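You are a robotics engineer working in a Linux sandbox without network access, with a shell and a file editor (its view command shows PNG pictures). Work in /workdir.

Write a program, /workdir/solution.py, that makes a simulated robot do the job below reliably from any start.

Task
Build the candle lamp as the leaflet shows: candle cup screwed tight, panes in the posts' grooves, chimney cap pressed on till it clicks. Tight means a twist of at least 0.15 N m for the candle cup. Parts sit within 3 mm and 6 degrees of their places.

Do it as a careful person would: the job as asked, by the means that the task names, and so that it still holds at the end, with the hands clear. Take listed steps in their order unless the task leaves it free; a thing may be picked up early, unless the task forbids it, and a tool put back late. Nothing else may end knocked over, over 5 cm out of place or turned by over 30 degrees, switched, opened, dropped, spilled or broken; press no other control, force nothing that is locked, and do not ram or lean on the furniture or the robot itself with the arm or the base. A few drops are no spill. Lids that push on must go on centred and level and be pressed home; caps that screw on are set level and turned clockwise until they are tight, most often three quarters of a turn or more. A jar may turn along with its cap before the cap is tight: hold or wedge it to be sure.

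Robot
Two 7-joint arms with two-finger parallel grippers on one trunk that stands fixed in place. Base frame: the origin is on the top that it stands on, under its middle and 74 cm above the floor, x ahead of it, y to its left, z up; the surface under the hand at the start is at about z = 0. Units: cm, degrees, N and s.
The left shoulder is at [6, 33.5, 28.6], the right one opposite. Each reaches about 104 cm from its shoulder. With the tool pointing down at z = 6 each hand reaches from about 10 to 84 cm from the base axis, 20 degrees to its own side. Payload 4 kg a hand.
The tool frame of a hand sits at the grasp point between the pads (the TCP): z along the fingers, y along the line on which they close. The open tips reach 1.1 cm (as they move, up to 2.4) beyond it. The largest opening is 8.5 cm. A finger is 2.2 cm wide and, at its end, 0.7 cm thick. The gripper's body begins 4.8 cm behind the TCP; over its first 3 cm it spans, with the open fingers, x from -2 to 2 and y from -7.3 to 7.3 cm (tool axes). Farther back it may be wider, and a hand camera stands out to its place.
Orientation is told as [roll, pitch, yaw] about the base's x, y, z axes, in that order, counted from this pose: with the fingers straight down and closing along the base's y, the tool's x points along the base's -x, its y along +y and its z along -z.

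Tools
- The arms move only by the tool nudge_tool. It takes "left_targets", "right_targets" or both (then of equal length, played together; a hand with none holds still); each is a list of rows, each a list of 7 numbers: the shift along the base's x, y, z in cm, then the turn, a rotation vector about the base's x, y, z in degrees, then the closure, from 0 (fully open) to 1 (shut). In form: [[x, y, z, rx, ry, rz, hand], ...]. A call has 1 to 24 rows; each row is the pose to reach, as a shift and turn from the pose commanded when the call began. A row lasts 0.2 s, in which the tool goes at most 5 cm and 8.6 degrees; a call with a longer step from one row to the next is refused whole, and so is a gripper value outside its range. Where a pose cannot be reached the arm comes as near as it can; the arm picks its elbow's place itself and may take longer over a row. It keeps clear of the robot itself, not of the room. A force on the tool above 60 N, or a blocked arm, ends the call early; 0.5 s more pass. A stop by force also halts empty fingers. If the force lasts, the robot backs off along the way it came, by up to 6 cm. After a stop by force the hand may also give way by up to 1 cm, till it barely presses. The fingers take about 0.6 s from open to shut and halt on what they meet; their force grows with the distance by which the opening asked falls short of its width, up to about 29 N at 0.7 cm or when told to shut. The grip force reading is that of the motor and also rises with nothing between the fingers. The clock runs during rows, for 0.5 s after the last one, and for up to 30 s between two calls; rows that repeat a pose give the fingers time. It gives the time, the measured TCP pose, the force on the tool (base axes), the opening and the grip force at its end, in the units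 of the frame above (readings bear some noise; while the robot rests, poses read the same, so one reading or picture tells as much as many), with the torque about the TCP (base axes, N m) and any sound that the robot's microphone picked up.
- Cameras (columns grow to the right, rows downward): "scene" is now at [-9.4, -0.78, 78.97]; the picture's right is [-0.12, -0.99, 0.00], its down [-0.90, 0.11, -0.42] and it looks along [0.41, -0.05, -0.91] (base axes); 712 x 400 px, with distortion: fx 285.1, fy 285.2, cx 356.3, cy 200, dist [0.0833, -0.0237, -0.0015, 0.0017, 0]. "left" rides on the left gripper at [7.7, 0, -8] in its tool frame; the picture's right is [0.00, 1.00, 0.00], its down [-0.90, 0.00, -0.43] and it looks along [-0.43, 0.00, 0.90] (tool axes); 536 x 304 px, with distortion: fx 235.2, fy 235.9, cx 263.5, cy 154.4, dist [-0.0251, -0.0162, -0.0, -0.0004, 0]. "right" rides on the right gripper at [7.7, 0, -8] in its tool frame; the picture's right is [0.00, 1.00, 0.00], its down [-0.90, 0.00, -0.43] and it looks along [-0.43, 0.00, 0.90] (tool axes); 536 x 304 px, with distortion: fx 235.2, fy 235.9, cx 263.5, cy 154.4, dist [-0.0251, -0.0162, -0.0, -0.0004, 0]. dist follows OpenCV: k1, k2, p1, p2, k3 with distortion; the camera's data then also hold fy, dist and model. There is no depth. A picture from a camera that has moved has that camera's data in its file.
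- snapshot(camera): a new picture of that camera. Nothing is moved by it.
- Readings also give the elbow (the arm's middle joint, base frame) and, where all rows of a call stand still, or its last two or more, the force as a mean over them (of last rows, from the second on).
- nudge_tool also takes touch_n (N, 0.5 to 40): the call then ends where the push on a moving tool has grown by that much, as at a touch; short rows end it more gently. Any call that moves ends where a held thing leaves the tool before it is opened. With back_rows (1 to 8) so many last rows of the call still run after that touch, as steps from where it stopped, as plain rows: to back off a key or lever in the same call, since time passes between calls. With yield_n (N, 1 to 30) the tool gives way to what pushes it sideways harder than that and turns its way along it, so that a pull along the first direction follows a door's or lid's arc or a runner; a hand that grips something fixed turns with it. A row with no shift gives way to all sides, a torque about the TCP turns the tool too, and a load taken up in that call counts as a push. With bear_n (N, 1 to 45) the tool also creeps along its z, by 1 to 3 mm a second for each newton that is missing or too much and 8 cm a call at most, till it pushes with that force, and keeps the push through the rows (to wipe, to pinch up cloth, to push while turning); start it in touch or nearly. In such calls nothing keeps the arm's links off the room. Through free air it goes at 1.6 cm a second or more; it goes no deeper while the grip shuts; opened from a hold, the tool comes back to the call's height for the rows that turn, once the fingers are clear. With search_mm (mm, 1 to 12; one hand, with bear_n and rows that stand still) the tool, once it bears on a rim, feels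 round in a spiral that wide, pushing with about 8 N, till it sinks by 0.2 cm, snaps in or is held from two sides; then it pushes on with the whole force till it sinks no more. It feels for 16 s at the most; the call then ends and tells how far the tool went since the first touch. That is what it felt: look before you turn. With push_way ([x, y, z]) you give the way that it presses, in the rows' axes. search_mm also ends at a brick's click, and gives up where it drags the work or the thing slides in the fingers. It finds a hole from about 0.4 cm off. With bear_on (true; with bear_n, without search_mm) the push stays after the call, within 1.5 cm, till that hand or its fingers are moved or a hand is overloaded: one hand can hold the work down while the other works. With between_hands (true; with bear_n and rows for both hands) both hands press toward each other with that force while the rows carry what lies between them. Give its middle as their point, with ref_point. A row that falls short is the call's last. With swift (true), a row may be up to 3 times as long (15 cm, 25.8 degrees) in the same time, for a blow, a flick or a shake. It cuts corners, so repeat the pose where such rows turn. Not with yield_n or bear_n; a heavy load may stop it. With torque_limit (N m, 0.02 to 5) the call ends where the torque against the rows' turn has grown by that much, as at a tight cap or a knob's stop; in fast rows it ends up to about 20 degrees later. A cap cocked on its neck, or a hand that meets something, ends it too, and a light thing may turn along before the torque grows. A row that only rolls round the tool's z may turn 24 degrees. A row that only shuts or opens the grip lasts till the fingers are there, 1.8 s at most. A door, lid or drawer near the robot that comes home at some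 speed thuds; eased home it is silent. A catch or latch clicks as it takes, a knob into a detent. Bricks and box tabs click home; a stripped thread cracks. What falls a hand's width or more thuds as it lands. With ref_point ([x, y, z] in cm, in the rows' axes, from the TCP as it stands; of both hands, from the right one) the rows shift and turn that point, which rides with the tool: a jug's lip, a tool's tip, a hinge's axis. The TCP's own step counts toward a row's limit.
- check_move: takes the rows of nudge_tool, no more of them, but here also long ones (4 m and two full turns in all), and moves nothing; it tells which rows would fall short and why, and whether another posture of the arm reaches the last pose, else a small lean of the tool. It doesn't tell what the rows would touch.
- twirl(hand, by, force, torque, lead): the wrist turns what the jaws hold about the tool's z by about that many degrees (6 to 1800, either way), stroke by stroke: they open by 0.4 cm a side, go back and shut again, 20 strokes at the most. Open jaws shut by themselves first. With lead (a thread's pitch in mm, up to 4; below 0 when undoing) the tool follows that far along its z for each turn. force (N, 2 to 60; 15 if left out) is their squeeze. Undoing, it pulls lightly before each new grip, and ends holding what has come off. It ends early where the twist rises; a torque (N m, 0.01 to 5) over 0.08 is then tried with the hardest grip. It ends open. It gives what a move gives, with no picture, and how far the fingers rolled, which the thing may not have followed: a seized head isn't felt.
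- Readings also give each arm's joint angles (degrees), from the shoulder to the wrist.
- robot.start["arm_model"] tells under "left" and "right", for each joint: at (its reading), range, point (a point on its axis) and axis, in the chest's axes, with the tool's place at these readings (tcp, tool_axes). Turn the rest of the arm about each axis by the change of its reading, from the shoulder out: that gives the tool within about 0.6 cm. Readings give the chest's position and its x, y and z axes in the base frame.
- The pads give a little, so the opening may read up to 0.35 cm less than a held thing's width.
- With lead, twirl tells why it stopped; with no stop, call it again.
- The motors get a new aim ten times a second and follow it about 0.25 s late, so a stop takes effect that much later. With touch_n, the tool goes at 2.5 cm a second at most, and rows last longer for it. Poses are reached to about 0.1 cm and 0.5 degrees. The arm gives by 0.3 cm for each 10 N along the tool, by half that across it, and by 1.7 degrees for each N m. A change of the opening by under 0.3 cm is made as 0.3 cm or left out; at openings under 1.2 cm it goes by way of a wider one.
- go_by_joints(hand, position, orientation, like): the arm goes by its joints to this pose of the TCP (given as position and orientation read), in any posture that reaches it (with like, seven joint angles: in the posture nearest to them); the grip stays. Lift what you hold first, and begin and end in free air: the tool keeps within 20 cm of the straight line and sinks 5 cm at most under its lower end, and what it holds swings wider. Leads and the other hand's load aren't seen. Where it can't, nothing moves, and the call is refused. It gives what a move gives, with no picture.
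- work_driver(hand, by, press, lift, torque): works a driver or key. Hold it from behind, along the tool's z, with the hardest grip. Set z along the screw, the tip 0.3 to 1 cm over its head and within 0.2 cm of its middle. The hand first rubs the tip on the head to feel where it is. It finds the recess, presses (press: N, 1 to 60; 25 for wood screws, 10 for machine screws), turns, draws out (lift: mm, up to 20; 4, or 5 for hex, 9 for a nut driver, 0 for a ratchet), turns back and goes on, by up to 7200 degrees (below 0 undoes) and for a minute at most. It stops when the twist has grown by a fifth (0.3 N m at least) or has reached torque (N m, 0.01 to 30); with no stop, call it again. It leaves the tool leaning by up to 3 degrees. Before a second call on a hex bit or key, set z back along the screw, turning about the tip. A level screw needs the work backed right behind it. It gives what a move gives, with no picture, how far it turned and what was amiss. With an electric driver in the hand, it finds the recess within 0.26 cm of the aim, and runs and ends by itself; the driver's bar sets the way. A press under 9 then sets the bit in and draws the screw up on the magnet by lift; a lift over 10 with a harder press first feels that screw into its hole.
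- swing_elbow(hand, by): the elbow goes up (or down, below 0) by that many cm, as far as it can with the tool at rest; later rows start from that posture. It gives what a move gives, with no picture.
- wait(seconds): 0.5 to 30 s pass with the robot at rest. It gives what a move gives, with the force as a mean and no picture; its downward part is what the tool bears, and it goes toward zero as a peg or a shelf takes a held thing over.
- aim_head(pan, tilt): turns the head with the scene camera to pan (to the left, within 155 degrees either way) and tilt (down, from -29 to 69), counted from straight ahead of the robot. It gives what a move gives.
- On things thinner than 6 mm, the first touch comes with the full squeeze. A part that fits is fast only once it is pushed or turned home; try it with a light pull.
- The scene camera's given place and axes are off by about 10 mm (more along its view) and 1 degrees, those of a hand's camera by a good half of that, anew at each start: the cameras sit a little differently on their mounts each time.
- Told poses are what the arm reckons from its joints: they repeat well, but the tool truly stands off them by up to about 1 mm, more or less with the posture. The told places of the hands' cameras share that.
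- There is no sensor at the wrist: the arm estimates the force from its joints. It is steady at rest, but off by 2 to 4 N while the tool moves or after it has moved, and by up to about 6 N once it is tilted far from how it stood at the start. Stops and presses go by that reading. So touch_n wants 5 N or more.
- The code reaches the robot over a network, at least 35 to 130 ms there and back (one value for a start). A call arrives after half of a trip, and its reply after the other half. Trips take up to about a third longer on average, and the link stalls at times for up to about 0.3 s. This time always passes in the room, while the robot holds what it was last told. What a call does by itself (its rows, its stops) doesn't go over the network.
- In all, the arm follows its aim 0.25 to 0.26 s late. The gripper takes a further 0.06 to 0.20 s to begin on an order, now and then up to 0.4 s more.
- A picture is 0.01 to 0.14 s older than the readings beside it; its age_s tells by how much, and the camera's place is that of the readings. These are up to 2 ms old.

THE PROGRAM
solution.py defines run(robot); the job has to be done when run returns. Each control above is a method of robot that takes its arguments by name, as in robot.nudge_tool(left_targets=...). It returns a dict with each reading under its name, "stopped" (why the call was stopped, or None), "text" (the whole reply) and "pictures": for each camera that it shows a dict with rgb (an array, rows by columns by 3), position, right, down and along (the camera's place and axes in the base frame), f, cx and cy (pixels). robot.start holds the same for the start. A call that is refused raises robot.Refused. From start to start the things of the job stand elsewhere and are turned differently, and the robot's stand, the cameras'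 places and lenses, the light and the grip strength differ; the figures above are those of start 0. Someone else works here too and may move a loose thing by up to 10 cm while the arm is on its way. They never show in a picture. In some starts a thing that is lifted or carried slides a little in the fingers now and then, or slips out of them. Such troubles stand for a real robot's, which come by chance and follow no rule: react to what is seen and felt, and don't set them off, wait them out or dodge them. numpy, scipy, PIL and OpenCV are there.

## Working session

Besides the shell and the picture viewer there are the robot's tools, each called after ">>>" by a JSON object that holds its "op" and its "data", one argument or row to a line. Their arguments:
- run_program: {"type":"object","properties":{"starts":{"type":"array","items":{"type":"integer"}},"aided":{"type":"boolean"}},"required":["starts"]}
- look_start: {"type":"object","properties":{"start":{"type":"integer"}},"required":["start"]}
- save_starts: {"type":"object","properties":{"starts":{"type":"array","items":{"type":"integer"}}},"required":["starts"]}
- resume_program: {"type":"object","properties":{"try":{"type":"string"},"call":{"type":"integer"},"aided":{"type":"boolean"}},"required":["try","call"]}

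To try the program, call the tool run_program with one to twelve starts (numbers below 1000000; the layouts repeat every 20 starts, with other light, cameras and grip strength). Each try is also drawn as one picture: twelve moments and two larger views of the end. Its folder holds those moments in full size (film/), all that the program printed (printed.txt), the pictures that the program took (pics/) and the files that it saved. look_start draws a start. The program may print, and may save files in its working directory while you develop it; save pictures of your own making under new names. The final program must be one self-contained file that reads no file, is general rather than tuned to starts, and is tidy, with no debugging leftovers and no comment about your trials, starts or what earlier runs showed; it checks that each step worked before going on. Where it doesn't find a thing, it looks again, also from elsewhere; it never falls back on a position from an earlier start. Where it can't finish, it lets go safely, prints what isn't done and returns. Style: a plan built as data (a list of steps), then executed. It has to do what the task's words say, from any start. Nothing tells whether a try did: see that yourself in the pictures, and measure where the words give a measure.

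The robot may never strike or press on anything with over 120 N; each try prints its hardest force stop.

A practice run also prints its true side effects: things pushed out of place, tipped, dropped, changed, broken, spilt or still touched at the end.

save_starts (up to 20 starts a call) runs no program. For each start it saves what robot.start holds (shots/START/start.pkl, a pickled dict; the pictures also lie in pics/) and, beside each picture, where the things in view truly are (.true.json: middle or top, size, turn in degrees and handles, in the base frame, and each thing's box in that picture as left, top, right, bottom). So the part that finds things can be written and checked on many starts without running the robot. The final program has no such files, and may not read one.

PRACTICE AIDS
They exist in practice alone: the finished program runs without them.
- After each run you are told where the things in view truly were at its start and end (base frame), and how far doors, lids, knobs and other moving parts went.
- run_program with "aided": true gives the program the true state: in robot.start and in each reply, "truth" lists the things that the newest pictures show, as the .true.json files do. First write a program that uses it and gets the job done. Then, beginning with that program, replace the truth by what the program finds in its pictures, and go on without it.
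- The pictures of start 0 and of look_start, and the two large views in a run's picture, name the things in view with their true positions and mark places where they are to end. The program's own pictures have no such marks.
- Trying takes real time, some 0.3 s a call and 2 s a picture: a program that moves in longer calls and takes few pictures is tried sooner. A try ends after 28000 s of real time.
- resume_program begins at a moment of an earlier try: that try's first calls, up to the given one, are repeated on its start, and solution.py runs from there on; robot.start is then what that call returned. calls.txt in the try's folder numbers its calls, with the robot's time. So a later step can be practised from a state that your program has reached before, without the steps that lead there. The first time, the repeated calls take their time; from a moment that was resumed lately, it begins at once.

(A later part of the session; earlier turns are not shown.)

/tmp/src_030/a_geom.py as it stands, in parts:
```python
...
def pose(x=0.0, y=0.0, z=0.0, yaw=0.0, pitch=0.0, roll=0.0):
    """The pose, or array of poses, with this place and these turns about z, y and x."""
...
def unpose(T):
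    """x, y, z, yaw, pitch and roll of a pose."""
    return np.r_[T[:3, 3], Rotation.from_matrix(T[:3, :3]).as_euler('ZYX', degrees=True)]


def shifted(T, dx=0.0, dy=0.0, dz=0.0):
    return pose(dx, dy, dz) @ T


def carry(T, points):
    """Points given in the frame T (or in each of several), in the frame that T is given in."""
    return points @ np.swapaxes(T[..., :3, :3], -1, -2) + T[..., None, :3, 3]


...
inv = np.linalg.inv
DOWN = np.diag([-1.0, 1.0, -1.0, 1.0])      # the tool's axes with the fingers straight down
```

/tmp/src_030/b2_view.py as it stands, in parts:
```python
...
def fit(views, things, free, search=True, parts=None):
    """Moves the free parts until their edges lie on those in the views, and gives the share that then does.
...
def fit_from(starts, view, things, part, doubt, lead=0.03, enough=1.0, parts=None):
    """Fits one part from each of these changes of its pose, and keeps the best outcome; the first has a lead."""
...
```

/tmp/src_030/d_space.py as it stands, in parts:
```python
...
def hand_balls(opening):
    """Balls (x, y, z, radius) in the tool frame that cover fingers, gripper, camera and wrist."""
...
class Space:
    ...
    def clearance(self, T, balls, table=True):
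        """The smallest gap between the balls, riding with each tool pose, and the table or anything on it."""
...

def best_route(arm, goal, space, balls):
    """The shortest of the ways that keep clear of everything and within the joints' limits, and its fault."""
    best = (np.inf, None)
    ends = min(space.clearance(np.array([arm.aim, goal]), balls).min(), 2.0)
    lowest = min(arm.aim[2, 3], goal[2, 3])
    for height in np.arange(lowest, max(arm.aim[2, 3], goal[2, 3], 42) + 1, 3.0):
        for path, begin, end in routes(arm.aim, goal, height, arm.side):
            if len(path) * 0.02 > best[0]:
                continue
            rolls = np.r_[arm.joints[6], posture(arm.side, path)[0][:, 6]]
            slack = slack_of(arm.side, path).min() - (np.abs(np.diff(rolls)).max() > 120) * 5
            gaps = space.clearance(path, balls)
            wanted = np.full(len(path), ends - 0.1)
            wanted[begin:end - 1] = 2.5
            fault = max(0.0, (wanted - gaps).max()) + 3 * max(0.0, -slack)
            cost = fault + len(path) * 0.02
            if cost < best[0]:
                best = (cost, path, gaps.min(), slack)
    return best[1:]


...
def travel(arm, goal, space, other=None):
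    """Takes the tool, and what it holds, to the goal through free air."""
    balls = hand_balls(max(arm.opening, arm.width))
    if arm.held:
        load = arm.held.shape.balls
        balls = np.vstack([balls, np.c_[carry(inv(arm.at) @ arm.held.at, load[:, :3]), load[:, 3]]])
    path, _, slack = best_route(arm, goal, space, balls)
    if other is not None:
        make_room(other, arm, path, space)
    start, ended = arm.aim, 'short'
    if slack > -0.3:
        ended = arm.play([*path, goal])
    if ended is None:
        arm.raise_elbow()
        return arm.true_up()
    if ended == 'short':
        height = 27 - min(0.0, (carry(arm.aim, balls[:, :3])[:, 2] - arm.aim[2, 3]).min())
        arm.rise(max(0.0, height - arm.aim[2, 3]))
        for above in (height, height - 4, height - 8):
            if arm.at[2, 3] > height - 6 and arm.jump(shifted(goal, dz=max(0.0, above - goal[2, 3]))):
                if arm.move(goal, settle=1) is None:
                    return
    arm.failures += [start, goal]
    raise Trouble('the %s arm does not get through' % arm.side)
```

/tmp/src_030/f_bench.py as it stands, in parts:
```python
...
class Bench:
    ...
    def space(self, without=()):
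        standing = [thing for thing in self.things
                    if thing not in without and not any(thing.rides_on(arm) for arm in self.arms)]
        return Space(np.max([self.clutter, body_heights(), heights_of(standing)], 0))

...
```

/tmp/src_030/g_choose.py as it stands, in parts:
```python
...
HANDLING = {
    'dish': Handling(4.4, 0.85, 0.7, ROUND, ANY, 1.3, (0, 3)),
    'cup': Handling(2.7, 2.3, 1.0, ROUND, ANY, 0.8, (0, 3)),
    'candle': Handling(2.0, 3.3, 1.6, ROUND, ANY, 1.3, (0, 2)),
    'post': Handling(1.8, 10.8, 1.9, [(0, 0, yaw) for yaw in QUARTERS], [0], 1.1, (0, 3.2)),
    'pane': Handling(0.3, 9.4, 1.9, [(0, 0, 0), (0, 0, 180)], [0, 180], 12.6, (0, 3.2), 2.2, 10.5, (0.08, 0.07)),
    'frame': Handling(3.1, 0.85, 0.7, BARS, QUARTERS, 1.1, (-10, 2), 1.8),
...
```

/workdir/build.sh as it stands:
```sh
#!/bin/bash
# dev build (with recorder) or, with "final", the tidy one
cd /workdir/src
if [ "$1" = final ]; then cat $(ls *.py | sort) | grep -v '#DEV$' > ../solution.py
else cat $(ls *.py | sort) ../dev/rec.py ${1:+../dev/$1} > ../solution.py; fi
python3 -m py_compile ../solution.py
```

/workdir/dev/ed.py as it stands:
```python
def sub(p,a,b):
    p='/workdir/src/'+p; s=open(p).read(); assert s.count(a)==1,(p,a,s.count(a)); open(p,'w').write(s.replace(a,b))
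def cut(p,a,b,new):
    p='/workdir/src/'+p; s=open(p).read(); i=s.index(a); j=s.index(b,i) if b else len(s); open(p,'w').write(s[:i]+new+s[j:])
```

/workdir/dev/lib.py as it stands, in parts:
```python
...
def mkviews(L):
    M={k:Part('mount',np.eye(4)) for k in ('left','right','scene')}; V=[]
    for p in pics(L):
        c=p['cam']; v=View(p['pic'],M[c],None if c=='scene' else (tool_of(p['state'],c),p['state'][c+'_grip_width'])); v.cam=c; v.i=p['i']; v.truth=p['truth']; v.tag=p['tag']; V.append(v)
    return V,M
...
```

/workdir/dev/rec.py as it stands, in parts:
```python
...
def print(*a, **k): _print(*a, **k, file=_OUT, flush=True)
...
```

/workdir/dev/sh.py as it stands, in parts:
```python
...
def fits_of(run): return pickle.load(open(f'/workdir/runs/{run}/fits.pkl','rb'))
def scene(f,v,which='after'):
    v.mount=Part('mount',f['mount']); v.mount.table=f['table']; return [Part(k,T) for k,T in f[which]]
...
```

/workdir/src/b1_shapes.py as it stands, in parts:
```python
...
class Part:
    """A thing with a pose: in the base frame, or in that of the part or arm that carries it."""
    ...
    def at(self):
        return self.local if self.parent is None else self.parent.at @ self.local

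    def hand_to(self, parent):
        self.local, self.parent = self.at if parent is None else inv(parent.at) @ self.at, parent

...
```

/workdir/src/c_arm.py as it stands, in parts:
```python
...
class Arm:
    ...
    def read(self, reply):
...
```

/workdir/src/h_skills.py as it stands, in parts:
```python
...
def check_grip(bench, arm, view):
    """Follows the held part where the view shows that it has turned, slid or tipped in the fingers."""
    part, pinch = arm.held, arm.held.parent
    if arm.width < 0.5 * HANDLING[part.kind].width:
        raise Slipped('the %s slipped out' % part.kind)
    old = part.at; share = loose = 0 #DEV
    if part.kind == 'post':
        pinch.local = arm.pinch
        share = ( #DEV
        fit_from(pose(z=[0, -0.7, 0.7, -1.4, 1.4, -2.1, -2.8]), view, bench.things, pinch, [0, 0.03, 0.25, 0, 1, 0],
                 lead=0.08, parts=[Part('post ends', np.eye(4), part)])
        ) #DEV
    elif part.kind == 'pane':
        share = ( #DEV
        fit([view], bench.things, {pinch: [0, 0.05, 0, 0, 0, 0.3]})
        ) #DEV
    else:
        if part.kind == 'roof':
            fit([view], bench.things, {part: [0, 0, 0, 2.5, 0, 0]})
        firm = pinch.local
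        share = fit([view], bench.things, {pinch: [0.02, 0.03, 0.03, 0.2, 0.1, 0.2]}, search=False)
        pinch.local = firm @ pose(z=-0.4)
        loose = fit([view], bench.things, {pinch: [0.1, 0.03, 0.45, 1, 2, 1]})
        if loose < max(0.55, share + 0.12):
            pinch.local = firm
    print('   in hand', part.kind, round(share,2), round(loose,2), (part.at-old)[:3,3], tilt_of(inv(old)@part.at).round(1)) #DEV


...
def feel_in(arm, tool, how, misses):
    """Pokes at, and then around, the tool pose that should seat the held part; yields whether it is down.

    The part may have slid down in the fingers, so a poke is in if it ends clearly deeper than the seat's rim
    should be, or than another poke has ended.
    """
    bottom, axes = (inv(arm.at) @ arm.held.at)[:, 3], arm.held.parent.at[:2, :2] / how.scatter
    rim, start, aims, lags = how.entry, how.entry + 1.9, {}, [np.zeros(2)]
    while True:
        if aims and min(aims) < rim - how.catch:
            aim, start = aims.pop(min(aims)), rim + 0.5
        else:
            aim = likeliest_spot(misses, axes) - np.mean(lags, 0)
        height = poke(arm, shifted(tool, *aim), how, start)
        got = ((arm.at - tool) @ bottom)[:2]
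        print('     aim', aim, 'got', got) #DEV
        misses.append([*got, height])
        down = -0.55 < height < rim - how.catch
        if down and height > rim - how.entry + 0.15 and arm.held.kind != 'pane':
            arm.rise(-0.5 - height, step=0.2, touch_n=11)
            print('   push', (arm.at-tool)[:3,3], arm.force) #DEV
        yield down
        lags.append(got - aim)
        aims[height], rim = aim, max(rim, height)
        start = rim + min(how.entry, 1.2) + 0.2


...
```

```bash
cd /workdir/dev && python3 - <<'E'
from ed import *
sub('h_skills.py',"pinch, [0, 0.03, 0.25, 0, 1, 0],\n","pinch, [0, 0.03, 0.25, 0, 0.4, 0],\n")
sub('h_skills.py',"""        pinch.local = firm @ pose(z=-0.4)
        loose = fit([view], bench.things, {pinch: [0.1, 0.03, 0.45, 1, 2, 1]})
""","""        pinch.local = firm
        loose = fit_from(pose(z=[-0.4, -1.3, -2.2]), view, bench.things, pinch, [0.1, 0.03, 0.45, 1, 2, 1], lead=0.05)
""")
sub('h_skills.py',"how.entry, how.entry + 1.9, {}","how.entry, how.entry + how.peek[1], {}")
sub('g_choose.py',"ANY, 1.3, (0, 2)),","ANY, 1.3, (0, 3)),")
sub('g_choose.py',"2.2, 10.5, (0.08, 0.07))","2.2, 9.0, (0.08, 0.07))")
E
sed -n '/^def check_grip/,/^def posts_upright/p' ../src/h_skills.py; cat q16.py; cat q17.py | head -60
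```

```text
def check_grip(bench, arm, view):
    """Follows the held part where the view shows that it has turned, slid or tipped in the fingers."""
    part, pinch = arm.held, arm.held.parent
    if arm.width < 0.5 * HANDLING[part.kind].width:
        raise Slipped('the %s slipped out' % part.kind)
    old = part.at; share = loose = 0 #DEV
    if part.kind == 'post':
        pinch.local = arm.pinch
        share = ( #DEV
        fit_from(pose(z=[0, -0.7, 0.7, -1.4, 1.4, -2.1, -2.8]), view, bench.things, pinch, [0, 0.03, 0.25, 0, 0.4, 0],
                 lead=0.08, parts=[Part('post ends', np.eye(4), part)])
        ) #DEV
    elif part.kind == 'pane':
        share = ( #DEV
        fit([view], bench.things, {pinch: [0, 0.05, 0, 0, 0, 0.3]})
        ) #DEV
    else:
        if part.kind == 'roof':
            fit([view], bench.things, {part: [0, 0, 0, 2.5, 0, 0]})
        firm = pinch.local
        share = fit([view], bench.things, {pinch: [0.02, 0.03, 0.03, 0.2, 0.1, 0.2]}, search=False)
        pinch.local = firm
        loose = fit_from(pose(z=[-0.4, -1.3, -2.2]), view, bench.things, pinch, [0.1, 0.03, 0.45, 1, 2, 1], lead=0.05)
        if loose < max(0.55, share + 0.12):
            pinch.local = firm
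    print('   in hand', part.kind, round(share,2), round(loose,2), (part.at-old)[:3,3], tilt_of(inv(old)@part.at).round(1)) #DEV


def posts_upright(bench, view):
"""offline planner over all layouts incl. routes:  q16.py [layouts] """
from q1 import *
import io,contextlib,os,glob
def run_of(l):
    return sorted(d.split('/')[-1] for d in glob.glob('/workdir/runs/02[2-9]_start*')+glob.glob('/workdir/runs/017_start*') if int(d.split('start')[1])%20==l and d.split('/')[-1][:3] not in('023','025'))[-1]
def bench_of(l):
    L=load(run_of(l)); st=dict(L[0]['reply']); b=Bench(FakeRobot(st)); f=f'/tmp/lay{l}.pkl'
    if not os.path.exists(f):
        with contextlib.redirect_stdout(io.StringIO()):
            st['pictures']={k:unpack(p) for k,p in st['pictures'].items()}; b.find_kit(); V,M=mkviews(L); H=[v for v in V if v.cam!='scene' and v.i>0 and not v.tag]
            for v in H: v.mount=b.arms[v.cam=='right'].mount
            b.take_stock(H); b.clutter=clutter_heights(H,b.things)
        ix={id(t):i for i,t in enumerate(b.things)}
        pickle.dump(dict(things=[(t.kind,t.local,ix.get(id(t.parent))) for t in b.things],clutter=b.clutter),open(f,'wb'))
    d=pickle.load(open(f,'rb')); b.things=[Part(k,l) for k,l,_ in d['things']]
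    for t,(_,_,p) in zip(b.things,d['things']): t.parent=None if p is None else b.things[p]
    b.clutter=d['clutter']; return b
def setarm(a,T): a.aim=a.at=T; a.joints=posture(a.side,T)[0]
NOTE=[]
def travel(arm, goal, space, other=None):
    balls = hand_balls(arm.opening)
    if arm.held:
        load=arm.held.shape.balls; balls = np.vstack([balls, np.c_[carry(inv(arm.at) @ arm.held.at, load[:, :3]), load[:, 3]]])
    path, gap, slack = best_route(arm, goal, space, balls)
    if other is not None: make_room(other, arm, path, space)
    if slack<-.05: NOTE.append(f'[slack{slack:.1f}]')
    if gap<0.1: NOTE.append(f'[gap{gap:.1f}]')
    setarm(arm,goal)
def simulate(b):
    o=''
    for i,st in enumerate(PLAN):
        if st.action is place:
            part,c=allot(b,PLAN[i:]); base=b.all_of(st.base)[0]; a=c.arm; how=HANDLING[part.kind]
            o+=f" {st.kind[:2]}:{a.side[0]}{unpose(c.grasp@DOWN)[4]:+.0f}/{c.cost:.1f}".replace('+0/','/').replace('-0/','/')
            a.opening=how.width+how.room; b.go(a,part.at@c.grasp@BACK); setarm(a,part.at@c.grasp); part.hand_to(a); a.held=part; a.opening=how.width
            setarm(a,shifted(a.at,dz=3)); seat=base.at@st.seat@c.turn; b.go(a,peek_pose(how,seat,seat@c.grasp)); setarm(a,seat@c.grasp@BACK); a.held=None
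            part.parent,part.local=base,st.seat@c.turn
        elif st.kind=='cup':
            a,S=choose_stroke(b,part); o+=f' scr:{a.side[0]}{len(S)}/{tilt_of(S[0]@DOWN):.0f}'; a.opening=3.8; b.go(a,part.at@S[0]@BACK); setarm(a,part.at@S[8 if len(S)>8 else -1]@BACK)
        else: a,T=choose_press(b,part); o+=f' pr:{a.side[0]}{unpose(T@DOWN)[4]:+.0f}'; a.opening=0; b.go(a,part.at@T@BACK)
        o+=''.join(NOTE); NOTE.clear()
    return o
import lib; lib.travel=travel
if __name__=='__main__':
  for l in map(int,sys.argv[1:]):
    t=time.time(); print(f'{l:2d}',simulate(bench_of(l)),f'{time.time()-t:.0f}s',flush=True)
import q16
from q16 import *
old=q16.best_route
def br(arm,goal,space,balls):
    path,gap,slack=old(arm,goal,space,balls)
    if slack<-.05 or gap<.1:
        s=slack_of(arm.side,path); i=s.argmin(); g=space.clearance(path,balls)
        print(' leg',arm.side,arm.held and arm.held.kind,unpose(arm.aim@DOWN).round(0),'->',unpose(goal@DOWN).round(0),'n',len(path),'worst slack',i,s[i].round(2),unpose(path[i]@DOWN).round(0),posture(arm.side,path[i])[0].round(0),'gap',g.argmin(),g.min().round(2),'ends',space.clearance(np.array([arm.aim,goal]),balls).round(2))
    return path,gap,slack
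q16.best_route=br
for l in map(int,sys.argv[1:]): print(l,simulate(bench_of(l)))
```

```bash
cd /workdir/dev && python3 - <<'E'
from ed import *
sub('d_space.py','''def best_route(arm, goal, space, balls):
    """The shortest of the ways that keep clear of everything and within the joints' limits, and its fault."""
    best = (np.inf, None)
''','''def balls_of(arm, slide=0.0):
    """Balls in the tool frame that cover the hand and what it holds, once that has slid down by so much."""
    balls = hand_balls(max(arm.opening, arm.width))
    if arm.held:
        load, where = arm.held.shape.balls, inv(arm.at) @ shifted(arm.held.at, dz=-slide)
        balls = np.vstack([balls, np.c_[carry(where, load[:, :3]), load[:, 3]]])
    return balls


def best_route(arm, goal, space):
    """The shortest of the ways that keep clear of everything and within the joints' limits, and its slack."""
    best, balls, sagging = (np.inf, None), balls_of(arm), balls_of(arm, 1.5)
''')
sub('d_space.py','''            gaps = space.clearance(path, balls)
            wanted = np.full(len(path), ends - 0.1)
            wanted[begin:end - 1] = 2.5
            fault = max(0.0, (wanted - gaps).max()) + 3 * max(0.0, -slack)
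            cost = fault + len(path) * 0.02
            if cost < best[0]:
                best = (cost, path, gaps.min(), slack)
''','''            lacks = np.r_[0.0, 2.5 - space.clearance(path[begin:end - 1], sagging),
                          ends - 0.1 - space.clearance(np.r_[path[:begin], path[end - 1:]], balls)]
            cost = lacks.max() + 3 * max(0.0, -slack) + len(path) * 0.02
            if cost < best[0]:
                best = (cost, path, slack)
''')
sub('d_space.py','''    balls = hand_balls(max(arm.opening, arm.width))
    if arm.held:
        load = arm.held.shape.balls
        balls = np.vstack([balls, np.c_[carry(inv(arm.at) @ arm.held.at, load[:, :3]), load[:, 3]]])
    path, _, slack = best_route(arm, goal, space, balls)
''','''    path, slack = best_route(arm, goal, space)
''')
sub('d_space.py',"carry(arm.aim, balls[:, :3])[:, 2]","carry(arm.aim, balls_of(arm)[:, :3])[:, 2]")
s=open('q16.py').read()
a=s.index("    balls = hand_balls(arm.opening)"); b=s.index("    if other is not None: make_room")
s=s[:a]+"    arm.width=arm.opening; path, slack = best_route(arm, goal, space); gap=space.clearance(path,balls_of(arm)).min()\n"+s[b:]
open('q16.py','w').write(s)
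E
(python3 q16.py 0 1 2 3 4 5 6 7 8 9 > /tmp/qa & python3 q16.py 10 11 12 13 14 15 16 17 18 19 > /tmp/qb; wait); cat /tmp/qa /tmp/qb
```

```text
 0  di:l-8/1.0 cu:l/0.0 scr:l22/0 ca:l/0.0 po:l/0.0 po:l/0.0 po:l/0.0 po:l/0.0 pa:l/1.4 pa:r/3.8 pa:r/0.4 pa:r/0.4 fr:l/0.0 ro:r/0.0 ca:r-24/3.1 pr:r+0 6s
 1  di:l/0.1[slack-0.4] cu:l+16/3.5 scr:r22/0 ca:l/0.0 po:l/0.0 po:l/0.0 po:l/0.0 po:l/0.0 pa:l/4.4 pa:l/0.0 pa:l/1.6 pa:l/0.0 fr:l/0.0 ro:l/0.2 ca:l-8/6.9 pr:l+0 7s
 2  di:r-8/1.0[slack-0.2] cu:r-16/1.6 scr:l22/0 ca:l/0.0 po:l/0.0 po:l/0.0 po:l/0.0 po:l/0.0 pa:l/4.5 pa:l/0.1 pa:r-32/9.2 pa:l/0.0 fr:l/0.0 ro:l/0.2 ca:r-16/4.1 pr:r+0 8s
 3  di:l/0.0 cu:l/0.0 scr:l22/0 ca:r/0.0 po:l/0.0 po:l/0.0 po:l/0.0 po:l/0.0 pa:r/4.3 pa:r/0.0 pa:l/1.7 pa:l/0.0 fr:l/1.8 ro:l/0.0 ca:l/0.0 pr:l+0 6s
 4  di:r/0.3 cu:r/0.6 scr:l22/0 ca:l/0.0 po:l/0.0 po:l/0.0 po:l/0.0 po:l/0.0 pa:l/3.7 pa:r-8/5.8 pa:l/0.0 pa:l/0.0 fr:l/0.0 ro:r/0.2 ca:r-8/6.6[gap-0.1] pr:r+0 6s
 5  di:r/1.5 cu:l/0.6 scr:l22/0 ca:r/0.0 po:l/0.0 po:r/0.0 po:l/0.0 po:r/0.1 pa:l/4.5 pa:l/0.0 pa:l/1.7 pa:l/0.0 fr:l/0.0 ro:l/0.3 ca:r/0.0 pr:r+0 7s
 6  di:l/0.0 cu:l/0.0 scr:l22/0 ca:l/1.2 po:l/0.0 po:l/0.0 po:l/0.0 po:l/0.7 pa:l/1.1 pa:l/4.6 pa:r/0.0 pa:l/0.7 fr:l/1.1 ro:r/0.0 ca:l/0.4 pr:l+0 7s
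 7  di:l/0.0 cu:l-8/0.8 scr:l22/0 ca:r/1.2 po:l/0.0 po:l/0.0 po:l/0.0 po:l/0.0 pa:r/4.6 pa:l/0.2 pa:r/1.8 pa:r/0.2 fr:l/0.2 ro:r/0.0 ca:r-8/0.8 pr:r+0 6s
 8  di:r/0.3 cu:l-8/0.8 scr:l22/0 ca:l/0.1 po:l/0.0 po:l/0.0 po:l/0.0 po:l/0.0 pa:l/1.7 pa:l/4.3 pa:l/1.7 pa:r/0.0 fr:l/0.7 ro:r/0.0 ca:l/0.0 pr:l+0 6s
 9  di:l/0.0 cu:l/0.0 scr:l22/0 ca:l/0.0 po:l/0.0 po:l/0.0 po:l/0.0 po:l/0.0 pa:l/1.6 pa:r/1.8 pa:l/4.4 pa:l/0.0 fr:l/0.4 ro:r/0.0 ca:l/0.9 pr:l+0 6s
10  di:r+8/1.7 cu:r/1.1 scr:r22/0 ca:r-8/18.3[gap-0.8][gap-0.2] po:r-32/5.2 po:r/0.0 po:r-8/1.0 po:l/1.1 pa:r/4.5 pa:r/1.8 pa:r/0.4 pa:r-16/2.9 fr:r-16/2.2 ro:r/0.0 ca:r/0.5 pr:r+0 7s
11  di:r-16/2.2 cu:r-24/3.7 scr:r22/0 ca:r/0.4 po:r/0.0 po:r/0.7 po:r-8/0.8 po:r/0.0 pa:r/4.2 pa:r/3.0 pa:r/0.0 pa:r/0.0 fr:r/0.7 ro:r/0.1 ca:r-40/6.7 pr:r+0 7s
12  di:l/0.0 cu:l/0.0 scr:l22/0 ca:r/0.2 po:l/0.0 po:l/0.0 po:l/0.0 po:l/0.0 pa:l/4.4 pa:l/0.0 pa:r/4.2 pa:l/0.0 fr:l/0.3 ro:r/0.0 ca:l/0.5 pr:l+0 6s
13  di:r-8/1.6 cu:r-8/1.2 scr:r22/0 ca:r/1.2 po:r/0.0 po:r-16/2.2 po:r/0.0 po:r-8/0.8 pa:r/1.2 pa:r/1.8 pa:r/4.2 pa:r/0.0 fr:r/0.7 ro:r/0.0 ca:r-32/3.2 pr:r+0 7s
14  di:l/1.0[slack-0.5] cu:r/0.4 scr:l22/0 ca:l/0.0 po:l/0.0 po:l/0.0 po:l/0.0 po:l/0.0 pa:l/4.3 pa:l/0.0 pa:l/1.6 pa:l/0.0 fr:l/0.0 ro:l/0.3 ca:r/0.0 pr:r+0 6s
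15  di:r/0.5 cu:r/0.1 scr:l22/0 ca:l/0.1 po:l/0.0 po:l/0.0 po:l/0.0 po:l/0.0 pa:l/1.4 pa:l/1.8 pa:l/4.3 pa:l/0.0 fr:l/0.0 ro:l/0.1 ca:l/0.0 pr:l+0 6s
16  di:l/0.0 cu:l/0.0 scr:l16/0 ca:l/2.5 po:l/0.0 po:l/0.0 po:l/0.0 po:l/0.0 pa:l/1.7 pa:r-8/2.8 pa:l/0.0 pa:r/17.8 fr:l/0.0 ro:r/0.2 ca:r/0.0 pr:r+0 7s
17  di:l/0.0 cu:l/0.0 scr:l22/0 ca:l+16/10.1[gap-0.2] po:l/0.0 po:l/0.0 po:l/0.0 po:l/0.0 pa:l/4.3 pa:l/4.1 pa:r-16/4.2 pa:l/0.2 fr:l/0.7 ro:r/0.0 ca:r/0.0 pr:r+0 6s
18  di:r+8/1.7 cu:r-8/1.5 scr:r11/8 ca:r-8/1.1 po:r-32/5.5 po:r/0.0 po:r-8/1.2 po:l+8/2.2 pa:r/4.9 pa:r/4.2 pa:r-8/2.6 pa:r-24/3.5 fr:r/0.7 ro:r/0.0 ca:r-24/3.0 pr:r+0 7s
19  di:l/2.7 cu:l-8/1.0 scr:l22/0 ca:l/0.7 po:l-8/1.0 po:l/0.0 po:l/0.0 po:l/0.3 pa:l/4.5 pa:l/1.7 pa:l/0.1 pa:l-24/3.3 fr:l-24/2.7 ro:l/0.0 ca:l-32/3.6 pr:l+0 6s
```

```bash
cd /workdir/dev && cat > hv.py <<'E'
"""false alarms of the wider slide scan on the recorded looks at other parts"""
from sh import *
for d in sorted(glob.glob(f'/workdir/runs/{sys.argv[1]}_start*')):
    run=d.split('/')[-1]; L=load(run); F=fits_of(run); V={v.i:v for v in mkviews(L)[0]}; o=''
    for call in sorted({f['call'] for f in F}):
        G=[f for f in F if f['call']==call and f['free']==['pinch']]
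        if len(G)!=2 or G[0]['tag'].startswith(('post','pane')): continue
        v=V[call]; P=scene(G[0],v,'after'); p=P[G[0]['moved'][0]]; A=p.at@pose(z=HANDLING[p.kind].height)
        pinch=Part('pinch',pose(*A[:3,3],unpose(v.hand[0]@DOWN)[3])); p.hand_to(pinch); l=pinch.local; S=[]
        for z in (-.4,-1.3,-2.2):
            pinch.local=l@pose(z=z); s=fit([v],P,{pinch:[.1,.03,.45,1,2,1]}); S.append((s-.05*(z<-.5),(pinch.local-l)[2,3]))
        s,z=max(S); far=max(S[1:]); o+=' %s %.2f/%.2f'%(p.kind[:3],G[0]['share'],max([a for a,b in S if b<-.6] or [0]))+('!(%.1f)'%z if s>max(.55,G[0]['share']+.12) else '')
    print(run[-2:],o,flush=True)
E
(python3 hv.py 029 > /tmp/qa & python3 hv.py 030 > /tmp/qb; wait); cat /tmp/qa /tmp/qb
```

```text
23  dis 0.52/0.28 dis 0.53/0.25 cup 0.61/0.09 can 0.72/0.48 fra 0.78/0.14 roo 0.58/0.18 cap 0.69/0.16
27  dis 0.67/0.37 cup 0.85/0.23 can 0.55/0.48 fra 0.79/0.00 roo 0.36/0.20!(-0.3) cap 0.71/0.20
29  dis 0.71/0.30 cup 0.83/0.20 can 0.90/0.41
30  dis 0.65/0.32 cup 0.74/0.21 can 0.56/0.37
31  dis 0.67/0.21 cup 0.79/0.21 can 0.59/0.31 fra 0.80/0.19 roo 0.53/0.27 cap 0.12/0.21!(-0.4)
35  dis 0.81/0.29 cup 0.74/0.24 can 0.75/0.45 fra 0.74/0.21 roo 0.69/0.34 cap 0.87/0.23
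38  dis 0.72/0.39 cup 0.84/0.30 can 0.73/0.47 fra 0.78/0.21 roo 0.73/0.32 cap 0.72/0.25
39  dis 0.79/0.19 cup 0.82/0.17 can 0.62/0.39 fra 0.78/0.05 roo 0.69/0.15 cap 0.66/0.21
29  dis 0.70/0.34 cup 0.80/0.19 can 0.83/0.46 fra 0.89/0.22 roo 0.58/0.11 roo 0.40/0.11!(-0.2) cap 0.77/0.37
30  dis 0.64/0.29 cup 0.78/0.24 can 0.56/0.36 fra 0.29/0.06!(-0.2) roo 0.67/0.21 cap 0.37/0.45!(-0.4)
38  dis 0.72/0.36 cup 0.85/0.24 can 0.77/0.46 fra 0.78/0.13 roo 0.67/0.30 cap 0.71/0.26
41  dis 0.52/0.28 cup 0.68/0.14 can 0.80/0.51 fra 0.57/0.22 roo 0.65/0.14 cap 0.66/0.21
42  dis 0.86/0.40 cup 0.83/0.24 can 0.70/0.39 fra 0.68/0.20 roo 0.70/0.15 cap 0.75/0.25
44  dis 0.84/0.37 cup 0.71/0.41 can 0.72/0.47 fra 0.58/0.16 roo 0.64/0.37 cap 0.77/0.17
45  dis 0.87/0.36 cup 0.67/0.21 can 0.67/0.40 fra 0.77/0.26 roo 0.59/0.23 cap 0.77/0.35
46  dis 0.71/0.09 cup 0.78/0.15 can 0.69/0.37 fra 0.89/0.10 roo 0.57/0.10 cap 0.61/0.13
48  dis 0.74/0.38 cup 0.81/0.21 can 0.63/0.34 fra 0.91/-0.02 roo 0.74/0.15 cap 0.72/0.28
52  dis 0.73/0.29 cup 0.76/0.22 can 0.66/0.44 fra 0.77/0.22 roo 0.77/0.20 cap 0.71/0.36
53  dis 0.76/0.33 cup 0.81/0.20 can 0.62/0.36 fra 0.71/0.12 roo 0.63/0.14 cap 0.63/0.13
57  dis 0.75/0.30 cup 0.69/0.24 can 0.79/0.39 fra 0.85/0.12 roo 0.65/0.21 cap 0.80/0.16
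```

```bash
cd /workdir && ./build.sh && rm -rf /tmp/src_031 && cp -r src /tmp/src_031
```

```text
(no output)
```

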